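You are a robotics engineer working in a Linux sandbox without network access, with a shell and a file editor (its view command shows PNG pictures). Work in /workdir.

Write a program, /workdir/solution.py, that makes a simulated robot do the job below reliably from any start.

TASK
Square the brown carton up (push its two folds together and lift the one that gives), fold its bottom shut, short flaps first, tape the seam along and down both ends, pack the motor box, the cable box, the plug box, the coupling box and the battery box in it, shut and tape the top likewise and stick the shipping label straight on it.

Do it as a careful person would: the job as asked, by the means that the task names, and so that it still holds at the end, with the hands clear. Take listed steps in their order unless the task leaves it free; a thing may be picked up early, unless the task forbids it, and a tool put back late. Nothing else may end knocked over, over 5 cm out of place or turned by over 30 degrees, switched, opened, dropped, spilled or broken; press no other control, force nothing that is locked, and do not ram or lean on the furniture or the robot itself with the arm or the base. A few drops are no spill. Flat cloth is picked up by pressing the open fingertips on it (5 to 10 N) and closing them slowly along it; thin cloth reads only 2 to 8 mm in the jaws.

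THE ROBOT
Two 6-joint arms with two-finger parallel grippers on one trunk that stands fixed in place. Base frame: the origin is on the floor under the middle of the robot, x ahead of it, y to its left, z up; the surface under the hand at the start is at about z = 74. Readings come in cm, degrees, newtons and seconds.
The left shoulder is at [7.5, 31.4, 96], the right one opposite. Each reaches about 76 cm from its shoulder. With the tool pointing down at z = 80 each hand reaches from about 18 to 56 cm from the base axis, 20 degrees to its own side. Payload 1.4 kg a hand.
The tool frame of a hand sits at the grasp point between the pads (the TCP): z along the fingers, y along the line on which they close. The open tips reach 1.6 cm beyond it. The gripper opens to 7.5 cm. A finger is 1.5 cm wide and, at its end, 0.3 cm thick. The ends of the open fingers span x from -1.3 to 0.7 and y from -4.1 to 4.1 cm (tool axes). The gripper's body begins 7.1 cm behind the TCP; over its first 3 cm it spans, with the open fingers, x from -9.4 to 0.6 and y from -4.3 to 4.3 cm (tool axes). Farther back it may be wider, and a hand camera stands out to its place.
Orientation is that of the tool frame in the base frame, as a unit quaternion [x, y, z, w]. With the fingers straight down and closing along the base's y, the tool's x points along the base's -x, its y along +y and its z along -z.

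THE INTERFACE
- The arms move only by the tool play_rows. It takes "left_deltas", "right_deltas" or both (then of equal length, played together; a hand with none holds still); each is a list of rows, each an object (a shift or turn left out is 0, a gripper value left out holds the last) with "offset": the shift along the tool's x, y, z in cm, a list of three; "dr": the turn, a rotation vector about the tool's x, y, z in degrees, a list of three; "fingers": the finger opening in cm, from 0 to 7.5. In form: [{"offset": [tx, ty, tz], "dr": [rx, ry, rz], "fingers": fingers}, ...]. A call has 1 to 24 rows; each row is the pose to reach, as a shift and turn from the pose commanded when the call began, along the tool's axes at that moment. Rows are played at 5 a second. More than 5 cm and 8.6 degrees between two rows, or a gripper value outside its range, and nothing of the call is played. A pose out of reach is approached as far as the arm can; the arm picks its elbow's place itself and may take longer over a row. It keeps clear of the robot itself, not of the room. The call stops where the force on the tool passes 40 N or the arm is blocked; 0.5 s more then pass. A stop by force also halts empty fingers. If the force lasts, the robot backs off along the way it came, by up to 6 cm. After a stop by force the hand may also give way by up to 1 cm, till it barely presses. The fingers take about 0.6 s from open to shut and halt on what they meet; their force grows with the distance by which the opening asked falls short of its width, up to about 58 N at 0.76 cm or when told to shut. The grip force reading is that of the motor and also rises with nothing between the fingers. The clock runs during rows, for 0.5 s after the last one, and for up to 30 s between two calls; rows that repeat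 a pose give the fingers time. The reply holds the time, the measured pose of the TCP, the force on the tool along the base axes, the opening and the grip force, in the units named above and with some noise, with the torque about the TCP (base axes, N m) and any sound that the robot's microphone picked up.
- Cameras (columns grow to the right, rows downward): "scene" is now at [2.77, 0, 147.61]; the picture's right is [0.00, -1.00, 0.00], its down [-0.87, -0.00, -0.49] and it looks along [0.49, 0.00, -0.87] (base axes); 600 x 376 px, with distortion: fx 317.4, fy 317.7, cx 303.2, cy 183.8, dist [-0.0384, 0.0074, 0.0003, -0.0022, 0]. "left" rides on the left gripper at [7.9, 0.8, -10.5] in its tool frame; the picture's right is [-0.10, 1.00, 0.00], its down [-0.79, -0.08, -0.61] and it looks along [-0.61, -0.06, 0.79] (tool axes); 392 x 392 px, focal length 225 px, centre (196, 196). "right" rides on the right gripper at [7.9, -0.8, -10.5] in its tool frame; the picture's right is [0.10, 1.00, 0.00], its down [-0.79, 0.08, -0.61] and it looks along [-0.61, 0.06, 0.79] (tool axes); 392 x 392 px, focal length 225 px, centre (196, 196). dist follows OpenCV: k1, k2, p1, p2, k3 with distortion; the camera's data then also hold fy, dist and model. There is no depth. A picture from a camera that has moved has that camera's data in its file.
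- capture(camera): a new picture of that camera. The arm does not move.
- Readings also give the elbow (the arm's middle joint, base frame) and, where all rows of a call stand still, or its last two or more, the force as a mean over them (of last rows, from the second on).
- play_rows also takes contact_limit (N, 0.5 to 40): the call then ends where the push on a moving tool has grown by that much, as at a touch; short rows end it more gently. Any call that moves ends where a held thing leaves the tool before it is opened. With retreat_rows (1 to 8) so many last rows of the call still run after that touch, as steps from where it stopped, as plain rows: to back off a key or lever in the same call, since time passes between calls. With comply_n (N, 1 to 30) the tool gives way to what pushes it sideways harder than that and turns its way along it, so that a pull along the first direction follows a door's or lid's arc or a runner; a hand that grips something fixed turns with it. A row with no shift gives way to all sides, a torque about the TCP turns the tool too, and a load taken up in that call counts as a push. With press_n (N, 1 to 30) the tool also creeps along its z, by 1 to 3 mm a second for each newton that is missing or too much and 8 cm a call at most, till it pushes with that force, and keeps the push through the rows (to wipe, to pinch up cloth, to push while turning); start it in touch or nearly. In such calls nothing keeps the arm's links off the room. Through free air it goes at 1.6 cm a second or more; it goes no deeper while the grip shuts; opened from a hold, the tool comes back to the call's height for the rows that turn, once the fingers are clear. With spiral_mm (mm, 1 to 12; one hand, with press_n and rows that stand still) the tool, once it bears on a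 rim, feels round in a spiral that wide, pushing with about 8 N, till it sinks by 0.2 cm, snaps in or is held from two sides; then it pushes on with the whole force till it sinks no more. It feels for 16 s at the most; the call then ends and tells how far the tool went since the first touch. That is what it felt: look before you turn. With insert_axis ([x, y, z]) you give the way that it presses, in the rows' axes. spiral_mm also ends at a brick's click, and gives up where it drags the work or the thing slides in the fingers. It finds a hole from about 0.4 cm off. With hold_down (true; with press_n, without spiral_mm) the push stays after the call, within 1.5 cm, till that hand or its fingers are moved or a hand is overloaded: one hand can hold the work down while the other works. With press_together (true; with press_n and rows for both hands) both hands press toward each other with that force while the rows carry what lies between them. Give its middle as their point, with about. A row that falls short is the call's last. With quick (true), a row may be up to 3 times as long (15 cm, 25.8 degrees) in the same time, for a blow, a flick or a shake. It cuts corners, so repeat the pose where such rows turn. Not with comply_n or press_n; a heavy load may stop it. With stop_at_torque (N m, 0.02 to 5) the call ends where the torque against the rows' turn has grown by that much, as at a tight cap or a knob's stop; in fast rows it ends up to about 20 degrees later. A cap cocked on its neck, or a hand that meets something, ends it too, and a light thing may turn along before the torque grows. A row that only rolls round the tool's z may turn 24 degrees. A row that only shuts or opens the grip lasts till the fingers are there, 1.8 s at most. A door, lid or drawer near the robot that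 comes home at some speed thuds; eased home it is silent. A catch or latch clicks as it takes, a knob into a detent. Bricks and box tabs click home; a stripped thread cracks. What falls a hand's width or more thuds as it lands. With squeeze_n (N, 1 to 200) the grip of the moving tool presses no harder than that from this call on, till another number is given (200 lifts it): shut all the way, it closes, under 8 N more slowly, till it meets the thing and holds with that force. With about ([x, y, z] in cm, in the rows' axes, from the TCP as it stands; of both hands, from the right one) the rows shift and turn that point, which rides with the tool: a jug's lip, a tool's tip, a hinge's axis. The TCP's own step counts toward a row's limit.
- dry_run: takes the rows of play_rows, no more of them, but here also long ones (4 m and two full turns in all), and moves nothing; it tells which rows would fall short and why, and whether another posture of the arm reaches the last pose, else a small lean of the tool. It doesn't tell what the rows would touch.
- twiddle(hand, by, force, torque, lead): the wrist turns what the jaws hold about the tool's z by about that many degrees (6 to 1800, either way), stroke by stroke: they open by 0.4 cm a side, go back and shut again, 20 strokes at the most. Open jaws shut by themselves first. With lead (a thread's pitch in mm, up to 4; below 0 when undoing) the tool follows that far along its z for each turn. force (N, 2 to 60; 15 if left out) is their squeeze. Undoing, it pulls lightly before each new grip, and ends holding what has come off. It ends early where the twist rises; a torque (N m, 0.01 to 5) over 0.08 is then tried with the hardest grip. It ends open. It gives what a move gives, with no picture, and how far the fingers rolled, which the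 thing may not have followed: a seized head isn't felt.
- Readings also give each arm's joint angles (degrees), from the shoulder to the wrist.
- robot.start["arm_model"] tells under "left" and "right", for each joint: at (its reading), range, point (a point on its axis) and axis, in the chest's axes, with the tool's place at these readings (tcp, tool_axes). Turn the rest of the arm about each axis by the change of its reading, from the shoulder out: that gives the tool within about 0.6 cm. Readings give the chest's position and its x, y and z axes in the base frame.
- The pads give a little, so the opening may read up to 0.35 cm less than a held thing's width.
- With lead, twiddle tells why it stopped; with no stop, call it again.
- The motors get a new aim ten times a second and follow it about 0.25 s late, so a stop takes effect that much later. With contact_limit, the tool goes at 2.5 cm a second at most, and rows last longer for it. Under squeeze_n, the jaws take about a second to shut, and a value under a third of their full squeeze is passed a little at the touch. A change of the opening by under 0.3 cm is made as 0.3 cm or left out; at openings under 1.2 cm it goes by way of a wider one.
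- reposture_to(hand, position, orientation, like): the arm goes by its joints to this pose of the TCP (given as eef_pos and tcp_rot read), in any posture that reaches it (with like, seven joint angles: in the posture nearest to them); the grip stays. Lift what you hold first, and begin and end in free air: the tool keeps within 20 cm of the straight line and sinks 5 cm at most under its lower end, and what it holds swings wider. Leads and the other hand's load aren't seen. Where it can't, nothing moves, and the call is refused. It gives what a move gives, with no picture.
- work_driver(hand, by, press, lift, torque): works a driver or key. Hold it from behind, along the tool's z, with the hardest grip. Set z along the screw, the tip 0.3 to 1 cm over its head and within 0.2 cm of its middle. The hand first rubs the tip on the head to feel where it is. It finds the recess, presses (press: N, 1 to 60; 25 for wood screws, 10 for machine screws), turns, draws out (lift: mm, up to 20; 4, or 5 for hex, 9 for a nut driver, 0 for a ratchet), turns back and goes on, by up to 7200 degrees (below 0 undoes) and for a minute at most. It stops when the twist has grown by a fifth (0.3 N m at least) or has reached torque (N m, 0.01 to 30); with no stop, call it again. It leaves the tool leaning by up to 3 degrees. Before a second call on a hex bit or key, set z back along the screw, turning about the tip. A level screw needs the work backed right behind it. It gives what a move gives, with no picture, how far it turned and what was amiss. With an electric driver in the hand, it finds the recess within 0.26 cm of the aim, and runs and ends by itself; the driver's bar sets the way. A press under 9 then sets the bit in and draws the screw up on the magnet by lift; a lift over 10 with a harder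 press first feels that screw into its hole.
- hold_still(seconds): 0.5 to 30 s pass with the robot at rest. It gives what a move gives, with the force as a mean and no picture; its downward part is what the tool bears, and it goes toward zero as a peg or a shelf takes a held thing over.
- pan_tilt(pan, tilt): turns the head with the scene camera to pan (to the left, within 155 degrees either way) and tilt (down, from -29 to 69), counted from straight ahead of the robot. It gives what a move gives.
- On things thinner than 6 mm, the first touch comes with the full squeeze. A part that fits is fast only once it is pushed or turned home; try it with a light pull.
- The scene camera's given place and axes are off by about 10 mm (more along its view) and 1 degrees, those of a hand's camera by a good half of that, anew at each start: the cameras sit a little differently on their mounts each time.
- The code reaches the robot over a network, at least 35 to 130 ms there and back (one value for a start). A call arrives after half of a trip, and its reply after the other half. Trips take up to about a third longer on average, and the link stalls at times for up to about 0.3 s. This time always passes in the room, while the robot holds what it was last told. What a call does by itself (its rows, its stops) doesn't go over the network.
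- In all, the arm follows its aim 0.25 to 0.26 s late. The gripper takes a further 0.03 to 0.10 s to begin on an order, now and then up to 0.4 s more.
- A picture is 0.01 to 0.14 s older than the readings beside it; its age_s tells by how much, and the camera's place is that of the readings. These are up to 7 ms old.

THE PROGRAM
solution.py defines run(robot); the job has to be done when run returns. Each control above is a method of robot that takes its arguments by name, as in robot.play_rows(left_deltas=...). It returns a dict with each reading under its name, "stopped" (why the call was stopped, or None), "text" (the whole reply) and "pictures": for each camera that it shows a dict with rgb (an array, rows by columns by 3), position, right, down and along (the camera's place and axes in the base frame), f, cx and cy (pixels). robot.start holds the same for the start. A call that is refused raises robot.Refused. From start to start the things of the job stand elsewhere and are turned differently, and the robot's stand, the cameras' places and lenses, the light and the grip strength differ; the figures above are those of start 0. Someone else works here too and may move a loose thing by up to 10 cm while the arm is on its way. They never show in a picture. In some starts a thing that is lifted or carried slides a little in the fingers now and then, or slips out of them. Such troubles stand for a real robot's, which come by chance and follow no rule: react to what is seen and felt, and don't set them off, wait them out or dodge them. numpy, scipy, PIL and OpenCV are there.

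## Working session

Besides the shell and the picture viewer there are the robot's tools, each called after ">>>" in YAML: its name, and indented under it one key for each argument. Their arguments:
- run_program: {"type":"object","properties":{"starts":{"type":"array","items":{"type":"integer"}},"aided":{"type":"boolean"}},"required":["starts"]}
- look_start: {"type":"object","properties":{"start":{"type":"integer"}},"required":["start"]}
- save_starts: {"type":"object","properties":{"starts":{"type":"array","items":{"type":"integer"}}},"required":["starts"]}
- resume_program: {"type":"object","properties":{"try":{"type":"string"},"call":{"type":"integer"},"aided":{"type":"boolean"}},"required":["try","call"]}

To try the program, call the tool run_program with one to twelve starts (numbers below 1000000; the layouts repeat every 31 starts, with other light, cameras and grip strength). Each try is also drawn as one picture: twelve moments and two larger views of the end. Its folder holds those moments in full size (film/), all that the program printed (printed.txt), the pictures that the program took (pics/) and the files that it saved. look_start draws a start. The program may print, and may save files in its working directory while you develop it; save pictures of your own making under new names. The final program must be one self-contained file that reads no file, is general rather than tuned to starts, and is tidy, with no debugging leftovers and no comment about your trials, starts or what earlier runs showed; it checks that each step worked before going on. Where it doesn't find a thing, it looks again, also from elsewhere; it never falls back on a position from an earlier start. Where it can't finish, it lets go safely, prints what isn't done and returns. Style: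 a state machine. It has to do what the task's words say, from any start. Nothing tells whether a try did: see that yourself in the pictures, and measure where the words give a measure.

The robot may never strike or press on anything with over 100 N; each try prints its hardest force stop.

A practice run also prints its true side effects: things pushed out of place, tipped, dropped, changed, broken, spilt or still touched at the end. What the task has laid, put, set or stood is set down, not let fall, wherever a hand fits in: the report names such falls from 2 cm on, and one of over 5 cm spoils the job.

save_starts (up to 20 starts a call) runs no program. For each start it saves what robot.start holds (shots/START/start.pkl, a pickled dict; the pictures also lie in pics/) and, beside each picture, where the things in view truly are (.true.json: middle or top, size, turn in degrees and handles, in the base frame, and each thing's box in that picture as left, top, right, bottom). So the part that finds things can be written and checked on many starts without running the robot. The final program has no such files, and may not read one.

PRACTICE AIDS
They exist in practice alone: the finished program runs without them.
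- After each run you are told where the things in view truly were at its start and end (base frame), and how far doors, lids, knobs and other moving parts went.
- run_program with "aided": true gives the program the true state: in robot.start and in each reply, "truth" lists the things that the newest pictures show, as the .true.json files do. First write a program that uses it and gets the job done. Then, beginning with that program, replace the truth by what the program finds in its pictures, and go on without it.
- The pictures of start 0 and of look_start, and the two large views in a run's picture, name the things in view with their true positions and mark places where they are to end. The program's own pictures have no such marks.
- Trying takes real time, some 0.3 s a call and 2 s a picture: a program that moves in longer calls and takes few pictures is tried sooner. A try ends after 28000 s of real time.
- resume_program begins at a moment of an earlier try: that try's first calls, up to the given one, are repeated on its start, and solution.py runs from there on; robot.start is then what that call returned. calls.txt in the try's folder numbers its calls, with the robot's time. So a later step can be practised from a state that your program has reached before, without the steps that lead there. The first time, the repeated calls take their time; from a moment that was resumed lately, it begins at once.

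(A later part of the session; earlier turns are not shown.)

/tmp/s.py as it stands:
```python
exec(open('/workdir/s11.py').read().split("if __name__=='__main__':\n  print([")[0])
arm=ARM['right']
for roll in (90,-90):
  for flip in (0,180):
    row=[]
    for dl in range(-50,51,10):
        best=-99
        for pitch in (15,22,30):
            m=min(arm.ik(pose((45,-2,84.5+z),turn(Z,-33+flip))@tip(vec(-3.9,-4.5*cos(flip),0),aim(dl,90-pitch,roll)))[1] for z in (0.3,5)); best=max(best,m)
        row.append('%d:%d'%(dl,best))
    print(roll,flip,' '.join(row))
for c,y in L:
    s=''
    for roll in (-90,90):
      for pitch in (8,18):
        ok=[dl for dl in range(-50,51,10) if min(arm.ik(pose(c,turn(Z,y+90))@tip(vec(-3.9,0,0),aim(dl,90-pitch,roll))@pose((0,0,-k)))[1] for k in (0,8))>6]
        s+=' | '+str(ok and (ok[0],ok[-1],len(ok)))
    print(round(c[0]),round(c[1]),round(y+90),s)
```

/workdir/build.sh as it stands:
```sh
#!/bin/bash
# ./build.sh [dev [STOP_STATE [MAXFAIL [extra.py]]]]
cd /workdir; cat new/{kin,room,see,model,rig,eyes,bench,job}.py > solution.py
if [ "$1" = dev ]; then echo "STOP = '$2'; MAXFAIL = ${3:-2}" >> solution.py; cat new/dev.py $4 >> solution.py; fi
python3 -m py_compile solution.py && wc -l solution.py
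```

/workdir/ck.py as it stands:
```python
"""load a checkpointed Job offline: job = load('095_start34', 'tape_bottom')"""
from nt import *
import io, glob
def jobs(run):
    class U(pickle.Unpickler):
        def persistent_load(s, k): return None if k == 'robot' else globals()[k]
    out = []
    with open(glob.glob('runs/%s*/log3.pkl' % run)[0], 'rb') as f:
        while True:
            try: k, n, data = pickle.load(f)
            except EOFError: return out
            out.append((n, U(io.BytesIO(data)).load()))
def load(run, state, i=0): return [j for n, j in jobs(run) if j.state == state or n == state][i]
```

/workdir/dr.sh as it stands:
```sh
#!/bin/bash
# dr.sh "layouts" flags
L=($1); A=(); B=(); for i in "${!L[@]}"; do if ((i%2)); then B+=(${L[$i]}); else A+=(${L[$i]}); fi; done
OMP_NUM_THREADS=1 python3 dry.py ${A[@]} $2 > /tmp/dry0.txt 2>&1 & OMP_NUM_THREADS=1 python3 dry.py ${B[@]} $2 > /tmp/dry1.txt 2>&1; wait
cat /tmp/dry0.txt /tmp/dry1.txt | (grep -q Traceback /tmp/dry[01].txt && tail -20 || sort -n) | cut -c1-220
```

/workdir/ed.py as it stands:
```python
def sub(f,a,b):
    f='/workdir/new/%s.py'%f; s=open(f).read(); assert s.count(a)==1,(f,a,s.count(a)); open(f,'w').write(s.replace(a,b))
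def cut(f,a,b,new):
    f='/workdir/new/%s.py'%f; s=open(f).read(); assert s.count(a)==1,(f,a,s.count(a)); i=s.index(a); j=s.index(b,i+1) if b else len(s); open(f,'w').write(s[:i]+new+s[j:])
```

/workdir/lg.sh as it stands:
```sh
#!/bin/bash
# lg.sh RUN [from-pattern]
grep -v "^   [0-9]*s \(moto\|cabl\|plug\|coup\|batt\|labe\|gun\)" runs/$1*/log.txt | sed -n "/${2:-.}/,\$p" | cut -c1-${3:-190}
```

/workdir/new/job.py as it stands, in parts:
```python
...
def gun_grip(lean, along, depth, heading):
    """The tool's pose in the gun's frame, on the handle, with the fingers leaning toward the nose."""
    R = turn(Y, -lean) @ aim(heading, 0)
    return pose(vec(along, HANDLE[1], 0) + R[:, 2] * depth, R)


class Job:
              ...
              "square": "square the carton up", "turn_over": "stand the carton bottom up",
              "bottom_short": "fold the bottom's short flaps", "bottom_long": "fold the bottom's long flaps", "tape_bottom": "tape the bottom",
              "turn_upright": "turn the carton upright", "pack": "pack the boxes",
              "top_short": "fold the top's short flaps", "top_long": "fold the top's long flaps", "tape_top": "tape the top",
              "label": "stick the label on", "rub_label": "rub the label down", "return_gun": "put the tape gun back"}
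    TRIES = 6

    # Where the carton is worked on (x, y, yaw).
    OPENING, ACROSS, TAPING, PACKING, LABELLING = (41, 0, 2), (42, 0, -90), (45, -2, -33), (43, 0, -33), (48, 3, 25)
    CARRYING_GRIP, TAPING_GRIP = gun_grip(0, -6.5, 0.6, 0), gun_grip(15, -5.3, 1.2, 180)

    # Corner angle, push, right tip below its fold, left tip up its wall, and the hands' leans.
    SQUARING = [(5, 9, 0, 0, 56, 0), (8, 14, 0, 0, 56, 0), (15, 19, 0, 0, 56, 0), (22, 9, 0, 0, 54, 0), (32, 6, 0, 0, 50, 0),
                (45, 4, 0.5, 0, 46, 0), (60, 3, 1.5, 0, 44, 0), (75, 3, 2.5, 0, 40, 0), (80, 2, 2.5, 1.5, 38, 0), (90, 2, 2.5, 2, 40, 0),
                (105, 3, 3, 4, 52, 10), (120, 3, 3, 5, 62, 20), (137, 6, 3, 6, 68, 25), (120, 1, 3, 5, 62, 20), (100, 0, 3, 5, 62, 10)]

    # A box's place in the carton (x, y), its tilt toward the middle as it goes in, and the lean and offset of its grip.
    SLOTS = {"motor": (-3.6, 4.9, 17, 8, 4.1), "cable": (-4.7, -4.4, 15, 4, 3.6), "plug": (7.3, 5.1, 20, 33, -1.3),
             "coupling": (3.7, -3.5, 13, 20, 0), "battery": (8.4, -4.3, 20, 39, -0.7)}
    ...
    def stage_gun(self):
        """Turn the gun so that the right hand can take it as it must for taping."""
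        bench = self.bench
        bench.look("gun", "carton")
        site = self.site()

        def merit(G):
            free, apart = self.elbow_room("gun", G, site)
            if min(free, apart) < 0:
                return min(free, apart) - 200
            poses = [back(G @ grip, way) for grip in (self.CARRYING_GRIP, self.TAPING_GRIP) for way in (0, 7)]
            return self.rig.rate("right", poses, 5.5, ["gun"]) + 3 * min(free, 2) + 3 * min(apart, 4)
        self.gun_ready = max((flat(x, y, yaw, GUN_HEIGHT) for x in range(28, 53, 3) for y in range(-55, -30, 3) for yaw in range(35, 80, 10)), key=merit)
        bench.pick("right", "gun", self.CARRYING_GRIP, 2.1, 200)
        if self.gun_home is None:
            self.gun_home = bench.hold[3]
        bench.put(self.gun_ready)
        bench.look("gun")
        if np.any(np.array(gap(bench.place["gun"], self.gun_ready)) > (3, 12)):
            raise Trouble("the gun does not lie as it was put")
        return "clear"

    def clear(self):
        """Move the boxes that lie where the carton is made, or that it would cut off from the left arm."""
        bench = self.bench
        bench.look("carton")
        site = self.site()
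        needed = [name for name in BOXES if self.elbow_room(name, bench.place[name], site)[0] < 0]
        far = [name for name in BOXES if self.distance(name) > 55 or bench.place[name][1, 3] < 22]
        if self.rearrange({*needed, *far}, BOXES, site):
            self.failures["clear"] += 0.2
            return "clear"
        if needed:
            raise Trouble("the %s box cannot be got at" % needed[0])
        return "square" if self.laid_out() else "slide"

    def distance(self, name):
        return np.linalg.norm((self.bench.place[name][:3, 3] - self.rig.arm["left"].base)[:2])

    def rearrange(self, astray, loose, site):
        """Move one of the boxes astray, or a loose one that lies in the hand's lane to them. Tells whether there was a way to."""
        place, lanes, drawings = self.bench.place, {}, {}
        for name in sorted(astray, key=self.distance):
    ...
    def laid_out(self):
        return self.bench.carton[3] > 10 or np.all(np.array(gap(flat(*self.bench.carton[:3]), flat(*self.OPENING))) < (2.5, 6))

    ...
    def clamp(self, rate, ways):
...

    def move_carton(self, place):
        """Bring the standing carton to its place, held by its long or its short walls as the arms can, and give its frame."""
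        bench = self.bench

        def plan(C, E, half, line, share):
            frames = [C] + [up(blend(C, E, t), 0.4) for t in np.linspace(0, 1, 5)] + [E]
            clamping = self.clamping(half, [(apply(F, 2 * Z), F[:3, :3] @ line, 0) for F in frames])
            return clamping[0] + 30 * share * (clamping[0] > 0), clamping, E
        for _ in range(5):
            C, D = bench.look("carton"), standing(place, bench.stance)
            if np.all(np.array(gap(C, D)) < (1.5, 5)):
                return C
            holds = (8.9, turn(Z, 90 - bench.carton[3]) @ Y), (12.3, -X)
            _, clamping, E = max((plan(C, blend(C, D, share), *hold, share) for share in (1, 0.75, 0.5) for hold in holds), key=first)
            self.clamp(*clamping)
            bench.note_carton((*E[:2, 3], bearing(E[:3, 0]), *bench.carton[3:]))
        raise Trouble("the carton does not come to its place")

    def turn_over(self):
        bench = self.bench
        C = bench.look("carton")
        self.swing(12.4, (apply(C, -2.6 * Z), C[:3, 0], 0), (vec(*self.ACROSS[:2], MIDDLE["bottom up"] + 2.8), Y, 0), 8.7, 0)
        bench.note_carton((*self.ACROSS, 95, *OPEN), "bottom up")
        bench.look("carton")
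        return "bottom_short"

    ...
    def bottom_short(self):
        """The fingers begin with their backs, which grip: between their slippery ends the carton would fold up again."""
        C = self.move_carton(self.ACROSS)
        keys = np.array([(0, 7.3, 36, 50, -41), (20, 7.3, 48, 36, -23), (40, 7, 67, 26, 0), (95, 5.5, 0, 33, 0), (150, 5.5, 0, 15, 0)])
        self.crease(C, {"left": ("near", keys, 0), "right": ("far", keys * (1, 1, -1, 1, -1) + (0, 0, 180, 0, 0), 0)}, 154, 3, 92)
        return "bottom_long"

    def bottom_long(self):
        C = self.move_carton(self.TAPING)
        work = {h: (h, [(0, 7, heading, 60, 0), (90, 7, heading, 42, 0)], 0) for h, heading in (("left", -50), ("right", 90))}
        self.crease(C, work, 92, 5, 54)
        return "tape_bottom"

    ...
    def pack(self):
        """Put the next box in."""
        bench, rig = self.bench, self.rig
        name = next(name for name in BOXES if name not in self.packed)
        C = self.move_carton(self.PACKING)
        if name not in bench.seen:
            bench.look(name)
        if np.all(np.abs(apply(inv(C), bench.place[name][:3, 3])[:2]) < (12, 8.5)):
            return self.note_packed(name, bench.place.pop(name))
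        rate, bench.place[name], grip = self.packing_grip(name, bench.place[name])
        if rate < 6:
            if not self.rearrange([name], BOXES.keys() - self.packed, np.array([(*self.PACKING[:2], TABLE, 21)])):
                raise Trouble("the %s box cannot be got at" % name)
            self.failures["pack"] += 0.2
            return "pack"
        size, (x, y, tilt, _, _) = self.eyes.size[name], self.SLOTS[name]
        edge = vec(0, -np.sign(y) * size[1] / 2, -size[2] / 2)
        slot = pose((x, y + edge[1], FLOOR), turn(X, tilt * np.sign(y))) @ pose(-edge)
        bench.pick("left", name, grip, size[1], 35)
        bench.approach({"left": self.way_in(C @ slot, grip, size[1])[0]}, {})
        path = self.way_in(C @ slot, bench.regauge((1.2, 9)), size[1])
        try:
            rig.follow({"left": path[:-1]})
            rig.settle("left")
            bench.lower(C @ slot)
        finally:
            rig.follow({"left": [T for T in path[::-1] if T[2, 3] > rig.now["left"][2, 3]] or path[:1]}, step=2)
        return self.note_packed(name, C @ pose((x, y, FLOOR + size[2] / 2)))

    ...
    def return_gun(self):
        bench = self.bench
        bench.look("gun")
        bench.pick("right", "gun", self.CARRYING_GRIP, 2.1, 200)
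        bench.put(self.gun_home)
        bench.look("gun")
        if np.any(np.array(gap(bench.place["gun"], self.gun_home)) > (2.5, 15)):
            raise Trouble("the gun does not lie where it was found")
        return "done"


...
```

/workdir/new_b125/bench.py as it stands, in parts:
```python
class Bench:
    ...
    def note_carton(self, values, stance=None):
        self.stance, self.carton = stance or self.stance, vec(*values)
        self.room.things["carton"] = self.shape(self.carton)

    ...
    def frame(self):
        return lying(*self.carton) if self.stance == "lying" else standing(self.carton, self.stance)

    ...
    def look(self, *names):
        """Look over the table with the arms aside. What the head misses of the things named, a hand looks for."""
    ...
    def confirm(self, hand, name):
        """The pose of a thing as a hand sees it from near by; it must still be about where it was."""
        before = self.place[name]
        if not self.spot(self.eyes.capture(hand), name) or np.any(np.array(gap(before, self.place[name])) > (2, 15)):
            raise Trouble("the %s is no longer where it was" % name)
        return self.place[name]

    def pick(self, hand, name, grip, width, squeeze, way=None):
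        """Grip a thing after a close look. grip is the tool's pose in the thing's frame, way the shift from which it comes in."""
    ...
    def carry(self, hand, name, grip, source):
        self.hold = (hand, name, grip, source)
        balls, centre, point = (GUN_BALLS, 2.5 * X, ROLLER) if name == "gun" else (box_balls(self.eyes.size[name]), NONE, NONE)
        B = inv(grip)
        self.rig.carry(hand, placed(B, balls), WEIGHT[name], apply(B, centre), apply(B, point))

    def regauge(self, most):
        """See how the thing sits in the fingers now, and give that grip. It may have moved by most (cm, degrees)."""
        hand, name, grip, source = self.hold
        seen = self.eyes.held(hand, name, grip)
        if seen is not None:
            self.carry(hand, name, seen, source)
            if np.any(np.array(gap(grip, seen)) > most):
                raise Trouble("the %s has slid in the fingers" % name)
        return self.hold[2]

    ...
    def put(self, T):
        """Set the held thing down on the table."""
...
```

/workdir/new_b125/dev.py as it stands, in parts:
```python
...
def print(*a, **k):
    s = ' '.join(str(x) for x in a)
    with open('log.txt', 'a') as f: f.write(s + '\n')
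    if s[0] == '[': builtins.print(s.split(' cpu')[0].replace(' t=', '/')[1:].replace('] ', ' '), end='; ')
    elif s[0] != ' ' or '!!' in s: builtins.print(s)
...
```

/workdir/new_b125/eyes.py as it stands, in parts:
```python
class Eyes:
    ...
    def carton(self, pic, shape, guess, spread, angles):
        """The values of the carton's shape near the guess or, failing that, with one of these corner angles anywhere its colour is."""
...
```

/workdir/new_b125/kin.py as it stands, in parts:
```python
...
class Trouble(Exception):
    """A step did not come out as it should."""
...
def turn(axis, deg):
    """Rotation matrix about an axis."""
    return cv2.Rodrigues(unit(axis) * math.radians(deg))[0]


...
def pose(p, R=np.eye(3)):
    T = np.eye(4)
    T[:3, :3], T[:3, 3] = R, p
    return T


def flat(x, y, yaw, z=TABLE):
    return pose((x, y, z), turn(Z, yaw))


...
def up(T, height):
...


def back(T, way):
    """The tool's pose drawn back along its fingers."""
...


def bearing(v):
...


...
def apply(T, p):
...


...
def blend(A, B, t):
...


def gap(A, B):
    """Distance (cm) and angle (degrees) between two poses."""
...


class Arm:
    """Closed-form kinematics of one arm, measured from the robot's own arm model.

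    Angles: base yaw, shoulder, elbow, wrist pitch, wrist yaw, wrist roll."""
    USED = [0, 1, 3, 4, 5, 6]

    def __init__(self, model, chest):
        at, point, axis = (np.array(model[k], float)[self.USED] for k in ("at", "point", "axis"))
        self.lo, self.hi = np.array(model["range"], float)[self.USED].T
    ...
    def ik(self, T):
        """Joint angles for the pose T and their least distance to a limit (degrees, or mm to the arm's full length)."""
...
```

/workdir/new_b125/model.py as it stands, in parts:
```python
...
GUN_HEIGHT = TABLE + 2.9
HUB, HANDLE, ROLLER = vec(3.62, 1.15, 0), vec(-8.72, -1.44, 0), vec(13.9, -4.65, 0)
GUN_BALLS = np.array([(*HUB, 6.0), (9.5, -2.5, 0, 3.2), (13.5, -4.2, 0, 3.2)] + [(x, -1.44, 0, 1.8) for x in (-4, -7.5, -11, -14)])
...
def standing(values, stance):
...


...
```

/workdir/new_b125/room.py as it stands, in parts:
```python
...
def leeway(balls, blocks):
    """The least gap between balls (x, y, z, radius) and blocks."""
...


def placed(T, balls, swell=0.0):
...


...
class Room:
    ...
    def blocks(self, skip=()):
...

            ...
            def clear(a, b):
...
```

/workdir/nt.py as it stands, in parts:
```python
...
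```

```bash
cd /workdir && cat > e_.py <<'E'
from ed import *
sub('kin','''class Arm:''','''def near(A, B, cm, deg):
    return np.all(np.array(gap(A, B)) <= (cm, deg))


class Arm:''')
sub('bench','np.any(np.array(gap(before, self.place[name])) > (2, 15))','not near(before, self.place[name], 2, 15)')
sub('bench','np.any(np.array(gap(grip, seen)) > most)','not near(grip, seen, *most)')
sub('job','np.all(np.array(gap(flat(*self.bench.carton[:3]), flat(*self.OPENING))) < (2.5, 6))','near(flat(*self.bench.carton[:3]), flat(*self.OPENING), 2.5, 6)')
sub('job','bench.regauge((1.2, 9))','bench.regauge((1.3, 14))')
cut('job','''        self.gun_ready = max((flat''','    def clear(self)','''        self.gun_ready = max((flat(x, y, yaw, GUN_HEIGHT) for x in range(28, 53, 3) for y in range(-55, -30, 3) for yaw in range(35, 80, 10)), key=merit)
        self.move_gun(self.gun_ready, 3, 12)
        return "clear"

    def gun_stop(self, goal):
        """The grip with which to take the gun and where to lay it: at its goal or, if no one grip serves both places, part of the way round."""
        def rate(G, grip):
            return min(self.rig.rate("right", [G @ grip, back(G @ grip, 7)], 5.5, ["gun"]), 12)
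        grips = [(rate(self.bench.place["gun"], grip) - 0.1 * i, grip) for i, grip in enumerate(self.GUN_GRIPS)]
        stops = [flat(x, y, bearing(goal[:3, 0]) + off, GUN_HEIGHT) for off in (0, -40, 40, -80, 80, -120, 120) for x in (38, 44, 32) for y in (-45, -52, -38)]
        for G in [goal] + stops:
            merit, grip = max(((min(taking, rate(G, grip) - 0.1 * i), grip) for i, (taking, grip) in enumerate(grips)), key=first)
            if merit > 0 and (G is goal or leeway(placed(G, GUN_BALLS), self.room.blocks(("table", "gun"))) > 1):
                return grip, G
        raise Trouble("the gun cannot be got at")

    def move_gun(self, goal, *tolerance):
        bench = self.bench
        for _ in range(4):
            bench.look("gun")
            if self.gun_home is not None and near(bench.place["gun"], goal, *tolerance):
                return
            grip, stop = self.gun_stop(goal)
            bench.pick("right", "gun", grip, 2.1, 200)
            if self.gun_home is None:
                self.gun_home = bench.hold[3]
            bench.put(stop)
        raise Trouble("the gun does not lie as it is put")

''')
sub('job','''    CARRYING_GRIP, TAPING_GRIP = gun_grip(0, -6.5, 0.6, 0), gun_grip(15, -5.3, 1.2, 180)
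''','''    TAPING_GRIP = gun_grip(15, -5.3, 1.2, 180)
    GUN_GRIPS = [gun_grip(lean, along, 0.6, heading) for lean, along, heading in
                 ((0, -6.5, 0), (0, -6.5, 180), (20, -6, 0), (-20, -7.5, 180), (35, -5.5, 0), (-33, -9, 180), (48, -5.5, 0), (-45, -12, 180))]
''')
sub('job','(self.CARRYING_GRIP, self.TAPING_GRIP)','(self.GUN_GRIPS[0], self.TAPING_GRIP)')
cut('job','''        bench = self.bench
        bench.look("gun")
        bench.pick("right", "gun", self.CARRYING_GRIP''','''        return "done"''','''        self.move_gun(self.gun_home, 2.5, 15)
''')
sub('job','''        self.move_carton(self.TAPING)
        bench.look("gun")
''','''        self.move_gun(self.gun_ready, 3, 12)
        self.move_carton(self.TAPING)
''')
cut('job','    def move_carton','    def turn_over','''    def move_carton(self, place, skew=15):
        """Bring the standing carton to its place, held by its long or its short walls as the arms can, and give its frame.

        Lifted, it also loses a skew. After a failure it is placed more exactly."""
        bench = self.bench

        def plan(C, E, half, line, share):
            frames = [C] + [up(blend(C, E, t), 0.4) for t in np.linspace(0, 1, 5)] + [E]
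            clamping = self.clamping(half, [(apply(F, 2 * Z), F[:3, :3] @ line, 0) for F in frames])
            return clamping[0] + 30 * share * (clamping[0] > 0), clamping, E
        for ease in (0.6 if self.failures[self.state] >= 1 and self.state != "pack" else 1, 1, 1.2, 1.4, 1.6):
            C, D = bench.look("carton"), standing(place, bench.stance)
            if near(C, D, 1.5 * ease, 5 * ease) and abs(bench.carton[3] - 90) < skew * ease:
                return C
            holds = (8.9, turn(Z, 90 - bench.carton[3]) @ Y), (12.3, -X)
            _, clamping, E = max((plan(C, blend(C, D, share), *hold, share) for share in (1, 0.75, 0.5) for hold in holds), key=first)
            self.clamp(*clamping)
            bench.note_carton((*E[:2, 3], bearing(E[:3, 0]), 90, *bench.carton[4:]))
        raise Trouble("the carton does not come to its place")

''')
sub('job','C = self.move_carton(self.ACROSS)','C = self.move_carton(self.ACROSS, 5.5)')
sub('job','(45, -2, -33), (43, 0, -33)','(45, -2, -33), (42.5, 0, -34)')
E
python3 e_.py; cat > a_.py <<'E'
from ck import *
j=load('125_start37',717); rig=j.rig; G=j.bench.place['gun']; print(G[:2,3],bearing(G[:3,0]))
for g in j.GUN_GRIPS: print(round(rig.rate("right", [G @ g, back(G @ g, 7)], 5.5, ["gun"]),1),[round(rig.arm['right'].ik(T)[1]) for T in (G@g,back(G@g,7))],rig.arm['right'].ik(G@g)[0].round())
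print(rig.arm['right'].lo,rig.arm['right'].hi)
E
python3 a_.py; sed -n 1,125p new/room.py
```

```text
[ 58.92 -40.24] 111.02958679254202
-136.3 [-36, -45] [ -12.   86.   14.   80.   90. -123.]
-188.7 [-89, -97] [-19.  86.  14.  80.  90.  50.]
-182.6 [-83, -106] [ -16.   86.   14.   93.   74. -129.]
-144.1 [-44, -40] [-15.  86.  14.  68. 106.  52.]
-219.6 [-120, -152] [ -19.   87.   14.  103.   64. -136.]
-120.7 [-21, -9] [-14.  87.  14.  59. 117.  51.]
-255.2 [-155, -195] [ -21.   90.   14.  113.   57. -144.]
-108.0 [-8, 11] [-13.  89.  14.  48. 126.  46.]
[-147.96  -87.88    2.51  -90.22    2.85 -117.88] [173.04 118.12 175.51  85.78 178.85 118.12]


def block(T, size):
    """A box in space, as the pose of its middle and half its size."""
    return T, np.asarray(size, float) / 2


def distances(points, blocks):
    """The distance from each point to each block, below 0 inside."""
    T = np.array([T for T, _ in blocks])
    axes, middles = T[:, :3, :3].transpose(2, 1, 0), np.einsum("bi,bij->jb", T[:, :3, 3], T[:, :3, :3])
    p = np.reshape(points, (-1, 3))
    x, y, z = (np.abs(p @ axes[i] - middles[i]) - np.array([half[i] for _, half in blocks]) for i in range(3))
    outside = np.sqrt(np.maximum(x, 0) ** 2 + np.maximum(y, 0) ** 2 + np.maximum(z, 0) ** 2)
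    return (outside + np.minimum(np.maximum(np.maximum(x, y), z), 0)).reshape(*np.shape(points)[:-1], -1)


def leeway(balls, blocks):
    """The least gap between balls (x, y, z, radius) and blocks."""
    return (distances(balls[:, :3], blocks) - balls[:, 3:]).min()


def placed(T, balls, swell=0.0):
    return np.column_stack([apply(T, balls[:, :3]), balls[:, 3] + swell])


def hand_balls(opening):
    """Balls (x, y, z, radius; tool axes) that cover the fingers, the gripper's body and the camera."""
    w = opening / 2
    fingers = [(-0.3, w + 0.1, 1.1, 0.55), (-0.6, w + 0.3, -0.2, 0.9), (-1.5, w + 0.4, -2.2, 1.4), (-3.0, w + 0.2, -4.9, 2.2),
               (-1.7, 2.0, -9.1, 2.7), (-7.1, 2.0, -9.1, 2.7)]
    return np.array([(x, s * y, z, r) for x, y, z, r in fingers for s in (1, -1)]
                    + [(-4.4, 0, -12.5, 3.3), (-4.4, 0, -16.6, 3.8), (3.2, 0, -12.3, 1.8), (8.1, 0, -11.2, 2.7)])


class Room:
    """What the arms must keep clear of, as blocks, and ways around it."""
    LINKS = [(0, 0.45, 4.5), (0, 0.7, 4.5), (0, 0.95, 5.5), (1, 0.2, 6.0), (1, 0.45, 5.0), (1, 0.7, 4.5), (1, 1.0, 4.5), (2, 0.5, 3.5),
             (3, 0.5, 3.3), (3, 1.0, 3.7)]
    WEIGHT = vec(1, 1, 0.8, 0.45, 0.4, 0.25)
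    MARGIN = 4.0

    def __init__(self, arms):
        self.arm = arms
        self.things = {"table": [block(pose((60, 0, TABLE - 10)), (200, 240, 20))],
                       "trunk": [block(pose((4, 0, 82)), (26, 86, 14)), block(pose((-5, 0, 120)), (10, 10, 70))]}
        self.held = {h: np.zeros((0, 4)) for h in HANDS}
        self.random = np.random.default_rng(0)

    def balls(self, hand, Q, opening):
        points, tcp, R = self.arm[hand].frames(np.atleast_2d(Q))
        own = np.vstack([hand_balls(opening), self.held[hand]])
        links = np.stack([points[:, i] * (1 - t) + points[:, i + 1] * t for i, t, _ in self.LINKS], 1)
        return (np.concatenate([tcp[:, None] + np.einsum("nij,sj->nsi", R, own[:, :3]), links], 1),
                np.concatenate([own[:, 3], [r for _, _, r in self.LINKS]]))

    def blocks(self, skip=()):
        return [b for name, parts in self.things.items() if name not in skip for b in parts]

    def gauge(self, hand, opening, other=None, skip=()):
        """A function that gives, for many sets of angles, the gap from each ball to each thing and to the arm's own upper part.

        other holds the balls of the other arm."""
        blocks, links = self.blocks(skip), len(self.LINKS)

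        def gaps(Q):
            centres, radii = self.balls(hand, Q, opening)
            upper = np.concatenate([centres[:, -links:2 - links], np.tile(self.arm[hand].base, (len(centres), 1, 1))], 1)
            own = np.linalg.norm(centres[:, :, None] - upper[:, None], axis=-1).min(-1, keepdims=True) - 7.5
            own[:, -links:] = 99
            d = np.concatenate([distances(centres, blocks), own], -1)
            if other is not None:
                apart = np.linalg.norm(centres[:, :, None] - other[0][:, None], axis=-1) - other[1]
                d = np.concatenate([d, apart.min(-1, keepdims=True)], -1)
            return d - radii[:, None]
        return gaps

    def line(self, a, b, step=2.0):
        return np.linspace(a, b, 2 + int(np.abs((b - a) * self.WEIGHT).sum() / step))

    def way(self, hand, begin, end, gaps):
        """Corners of a clear way between two sets of angles; only near its ends may it be as close as they are."""
        arm = self.arm[hand]
        ends = np.array([begin, end])
        near = gaps(ends)
        for margin in (self.MARGIN, 2.5, 1.2):
            def clear(a, b):
                Q = self.line(a, b)
                far = np.abs((Q[:, None] - ends) * self.WEIGHT).sum(-1)[..., None, None]
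                return (gaps(Q) >= np.minimum((near - 0.4 + 0.05 * far).min(1), margin)).all()
            path = [begin, end] if clear(begin, end) else self.search(arm, begin, end, clear)
            if path:
                return self.shorten(path, clear)
        raise Trouble("no clear way for the %s arm" % hand)

    def search(self, arm, begin, end, clear):
        """Grow a tree of clear steps from either end till they meet."""
        trees = [[[begin]], [[end]]]
        low, high = np.maximum(arm.lo + 6, (-90, -50, 20, -90, 20, -120)), np.minimum(arm.hi - 6, (90, 70, 160, 90, 160, 120))

        def nearest(tree, q):
            return tree[int(np.argmin(np.abs((np.array([p[-1] for p in tree]) - q) * self.WEIGHT).sum(1)))]
        for i in range(1500):
            own, other = trees[i % 2], trees[1 - i % 2]
            if i % 4 < 2:
                aim = self.random.uniform(low, high)
            else:
                aim = np.clip(own[self.random.integers(len(own))][-1] + self.random.normal(0, 8, 6) / self.WEIGHT, arm.lo + 3, arm.hi - 3)
            branch = nearest(own, aim)
            q = branch[-1] + (aim - branch[-1]) * min(1, 35 / np.abs((aim - branch[-1]) * self.WEIGHT).sum())
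            if clear(branch[-1], q):
                own.append(branch + [q])
                rest = nearest(other, q)
                if clear(q, rest[-1]):
                    path = own[-1] + rest[::-1]
                    return path[::-1] if i % 2 else path
        return None

    def shorten(self, path, clear):
        for _ in range(60 if len(path) > 2 else 0):
            s, t = np.sort(self.random.uniform(-0.3, len(path) - 0.7, 2).clip(0, len(path) - 1 - 1e-9))
            a, b = (path[int(u)] + (path[int(u) + 1] - path[int(u)]) * (u % 1) for u in (s, t))
            if int(s) != int(t) and clear(a, b):
                path = path[:int(s) + 1] + [a, b] + path[int(t) + 1:]
        return path
```

```bash
cd /workdir && cat > e_.py <<'E'
from ed import *
cut('job','    def gun_stop','    def clear(self)','''    def gun_way(self, goal):
        """How to take the gun, its grip then, and where to lay it: at its goal or, if no one grip serves both places, part of the way round.

        A far gun is taken with the fingers tilted about its handle, and turns with them as they shut."""
        def rate(T):
            return min(self.rig.rate("right", [T, back(T, 7)], 5.5, ["gun"]), 12)
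        ways = [(rate(self.bench.place["gun"] @ taking) - 0.1 * i - abs(tilt) / 4, taking, grip) for i, grip in enumerate(self.GUN_GRIPS)
                for tilt in (0, -24, 24) for taking in [pose(HANDLE, turn(X, tilt)) @ pose(-HANDLE) @ grip]]
        stops = [flat(x, y, bearing(goal[:3, 0]) + off, GUN_HEIGHT) for off in (0, -40, 40, -80, 80, -120, 120) for x in (38, 44, 32) for y in (-45, -52, -38)]
        for G in [goal] + [G for G in stops if leeway(placed(G, GUN_BALLS), self.room.blocks(("table", "gun"))) > 1]:
            for merit, taking, grip in sorted(ways, key=first, reverse=True):
                if merit > -6 and rate(G @ grip) > 3:
                    return taking, grip, G
        raise Trouble("the gun cannot be got at")

    def move_gun(self, goal, *tolerance):
        bench = self.bench
        for _ in range(4):
            bench.look("gun")
            if self.gun_home is not None and near(bench.place["gun"], goal, *tolerance):
                return
            taking, grip, stop = self.gun_way(goal)
            bench.pick("right", "gun", taking, 2.1, 200)
            bench.carry("right", "gun", grip, bench.hold[3])
            if self.gun_home is None:
                self.gun_home = bench.hold[3]
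            bench.put(stop)
        raise Trouble("the gun does not lie as it is put")

''')
E
python3 e_.py; cat > a_.py <<'E'
from ck import *
j=load('125_start37',717); rig=j.rig; G=j.bench.place['gun']; print(G[:2,3],bearing(G[:3,0]), j.gun_home[:2,3], bearing(j.gun_home[:3,0]))
for g in j.GUN_GRIPS: print([round(rig.rate("right", [T, back(T, 7)], 5.5, ["gun"]),1) for t in (0,-24,24) for T in [G@pose(HANDLE, turn(X, t)) @ pose(-HANDLE) @ g]])
print(j.gun_way(j.gun_home))
E
python3 a_.py; ./build.sh dev none 2
```

```text
[ 58.92 -40.24] 111.02958679254202 [ 39.63 -44.68] -12.983093740638099
[np.float64(-136.3), np.float64(-106.7), np.float64(-217.5)]
[np.float64(-188.7), np.float64(-116.8), np.float64(-264.0)]
[np.float64(-182.6), np.float64(-116.9), np.float64(-258.1)]
[np.float64(-144.1), np.float64(7.2), np.float64(-225.8)]
[np.float64(-219.6), np.float64(-157.2), np.float64(-285.4)]
[np.float64(-120.7), np.float64(9.0), np.float64(-200.6)]
[np.float64(-255.2), np.float64(-206.4), np.float64(-309.3)]
[np.float64(-108.0), np.float64(10.7), np.float64(-179.8)]
(array([[ 0.94, -0.  , -0.34, -7.71],
       [-0.14, -0.91, -0.38, -1.67],
       [-0.31,  0.41, -0.86, -0.52],
       [ 0.  ,  0.  ,  0.  ,  1.  ]]), array([[ 0.94, -0.  , -0.34, -7.71],
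       [-0.  , -1.  ,  0.  , -1.44],
       [-0.34,  0.  , -0.94, -0.56],
       [ 0.  ,  0.  ,  0.  ,  1.  ]]), array([[  0.89,  -0.45,   0.  ,  38.  ],
       [  0.45,   0.89,   0.  , -52.  ],
       [  0.  ,   0.  ,   1.  ,  76.9 ],
       [  0.  ,   0.  ,   0.  ,   1.  ]]))
2078 solution.py
```

>>> resume_program:
  try: "125_start37"
  call: 710
  aided: true

```text
start 37: the program ran to its end; ended at 1374 s after 41 calls; force stops 0; side effects: none; picture: runs/129_start37/film.png
truly, at the start (base frame, cm): brown carton middle [40.0, -4.9, 74.2], turned -111.0 degrees; motor box middle [24.7, 21.5, 76.1], turned -89.0 degrees; brown carton inside top [35.8, -3.4, 82.8], turned -111.0 degrees; cable box middle [46.9, 39.6, 75.8], turned -160.0 degrees; plug box middle [60.1, 17.2, 75.6], turned 178.0 degrees; coupling box middle [40.8, 19.8, 76.0], turned -10.0 degrees; battery box middle [48.8, 18.6, 75.3], turned -135.0 degrees; shipping label middle [66.8, -37.1, 81.5], turned -82.0 degrees; brown carton front bottom flap middle [31.2, -1.6, 74.2], turned to 0.0 degrees (shut 90.0, open 0.0); brown carton back bottom flap middle [25.2, -17.5, 75.2], turned to 0.0 degrees (shut 90.0, open 0.0); brown carton left bottom flap middle [32.8, 1.5, 74.9], turned to 0.0 degrees (shut 90.0, open 0.0); brown carton back wall middle [34.0, -20.8, 75.2], turned to 178.0 degrees (shut 90.0, open 0.0); brown carton left wall middle [41.2, -1.6, 74.9], turned to 2.0 degrees (shut 90.0, open 0.0); brown carton front top flap middle [48.8, -8.2, 74.2], turned to 0.0 degrees (shut 90.0, open 0.0); brown carton back top flap middle [42.8, -24.1, 75.2], turned to 0.0 degrees (shut 90.0, open 0.0); brown carton left top flap middle [49.6, -4.8, 74.9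], turned to 0.0 degrees (shut 90.0, open 0.0)
truly, at the end (base frame, cm): brown carton middle [51.4, -5.4, 79.2], turned -157.0 degrees; motor box middle [43.6, 5.4, 76.8], turned 23.0 degrees; brown carton inside top [48.0, 2.5, 74.8], turned -157.0 degrees; cable box middle [45.5, -2.8, 76.5], turned -157.0 degrees; plug box middle [52.6, 9.6, 76.3], turned -158.0 degrees; coupling box middle [52.2, 0.9, 76.7], turned -67.0 degrees; battery box middle [56.3, 1.4, 76.0], turned -66.0 degrees; shipping label middle [49.6, -0.8, 84.5], turned -67.0 degrees; red tape gun middle [40.9, -44.6, 76.9], turned -13.0 degrees
truly, parts that move: brown carton front bottom flap turns from 90 (shut) to 0 (open) degrees: 0 at the start, -1.2 to 90.4 on the way, 90 at the end; brown carton back bottom flap turns from 90 (shut) to 0 (open) degrees: 0 at the start, -1.5 to 90.4 on the way, 90 at the end; brown carton left bottom flap turns from 90 (shut) to 0 (open) degrees: 0 at the start, 0 to 159.7 on the way, 89.7 at the end; brown carton back wall turns from 90 (shut) to 0 (open) degrees: 178 at the start, 45 to 178 on the way, 89.2 at the end; brown carton left wall turns from 90 (shut) to 0 (open) degrees: 2 at the start, 2 to 135 on the way, 90.8 at the end; brown carton front top flap turns from 90 (shut) to 0 (open) degrees: 0 at the start, -0.7 to 90.3 on the way, 90.1 at the end; brown carton back top flap turns from 90 (shut) to 0 (open) degrees: 0 at the start, 0 to 90.3 on the way, 89.7 at the end; brown carton left top flap turns from 90 (shut) to 0 (open) degrees: 0 at the start, -18.1 to 121.7 on the way, 89.8 at the end
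711/1315 return_gun; The carton is packed, taped and labelled.
```

```bash
cd /workdir; ./lg.sh 129 return 190 | head -30
```

```text
[711 t=1315] return_gun cpu1
   712s carton [47  2 22 89 92 94 87 90]  q0.72
   714H gun(59 -40 110)e(-0.8 0.3 0.0 -1) q0.57
   730s carton [47  2 22 89 92 94 87 90]  q0.72
   735H gun(36 -53 28)e(-0.7 -0.2 0.0 -0) q0.87
   751s carton [47  2 22 89 92 95 87 90]  q0.72
The carton is packed, taped and labelled.
```

```bash
cd /workdir
./build.sh dev none 4; (./dr.sh "0 1 2 3 4 5 6 7 8 9 10 11 12 13 14 15 16 17 18 19" > /tmp/dry_all.txt 2>&1 &)
```

```text
2078 solution.py
```

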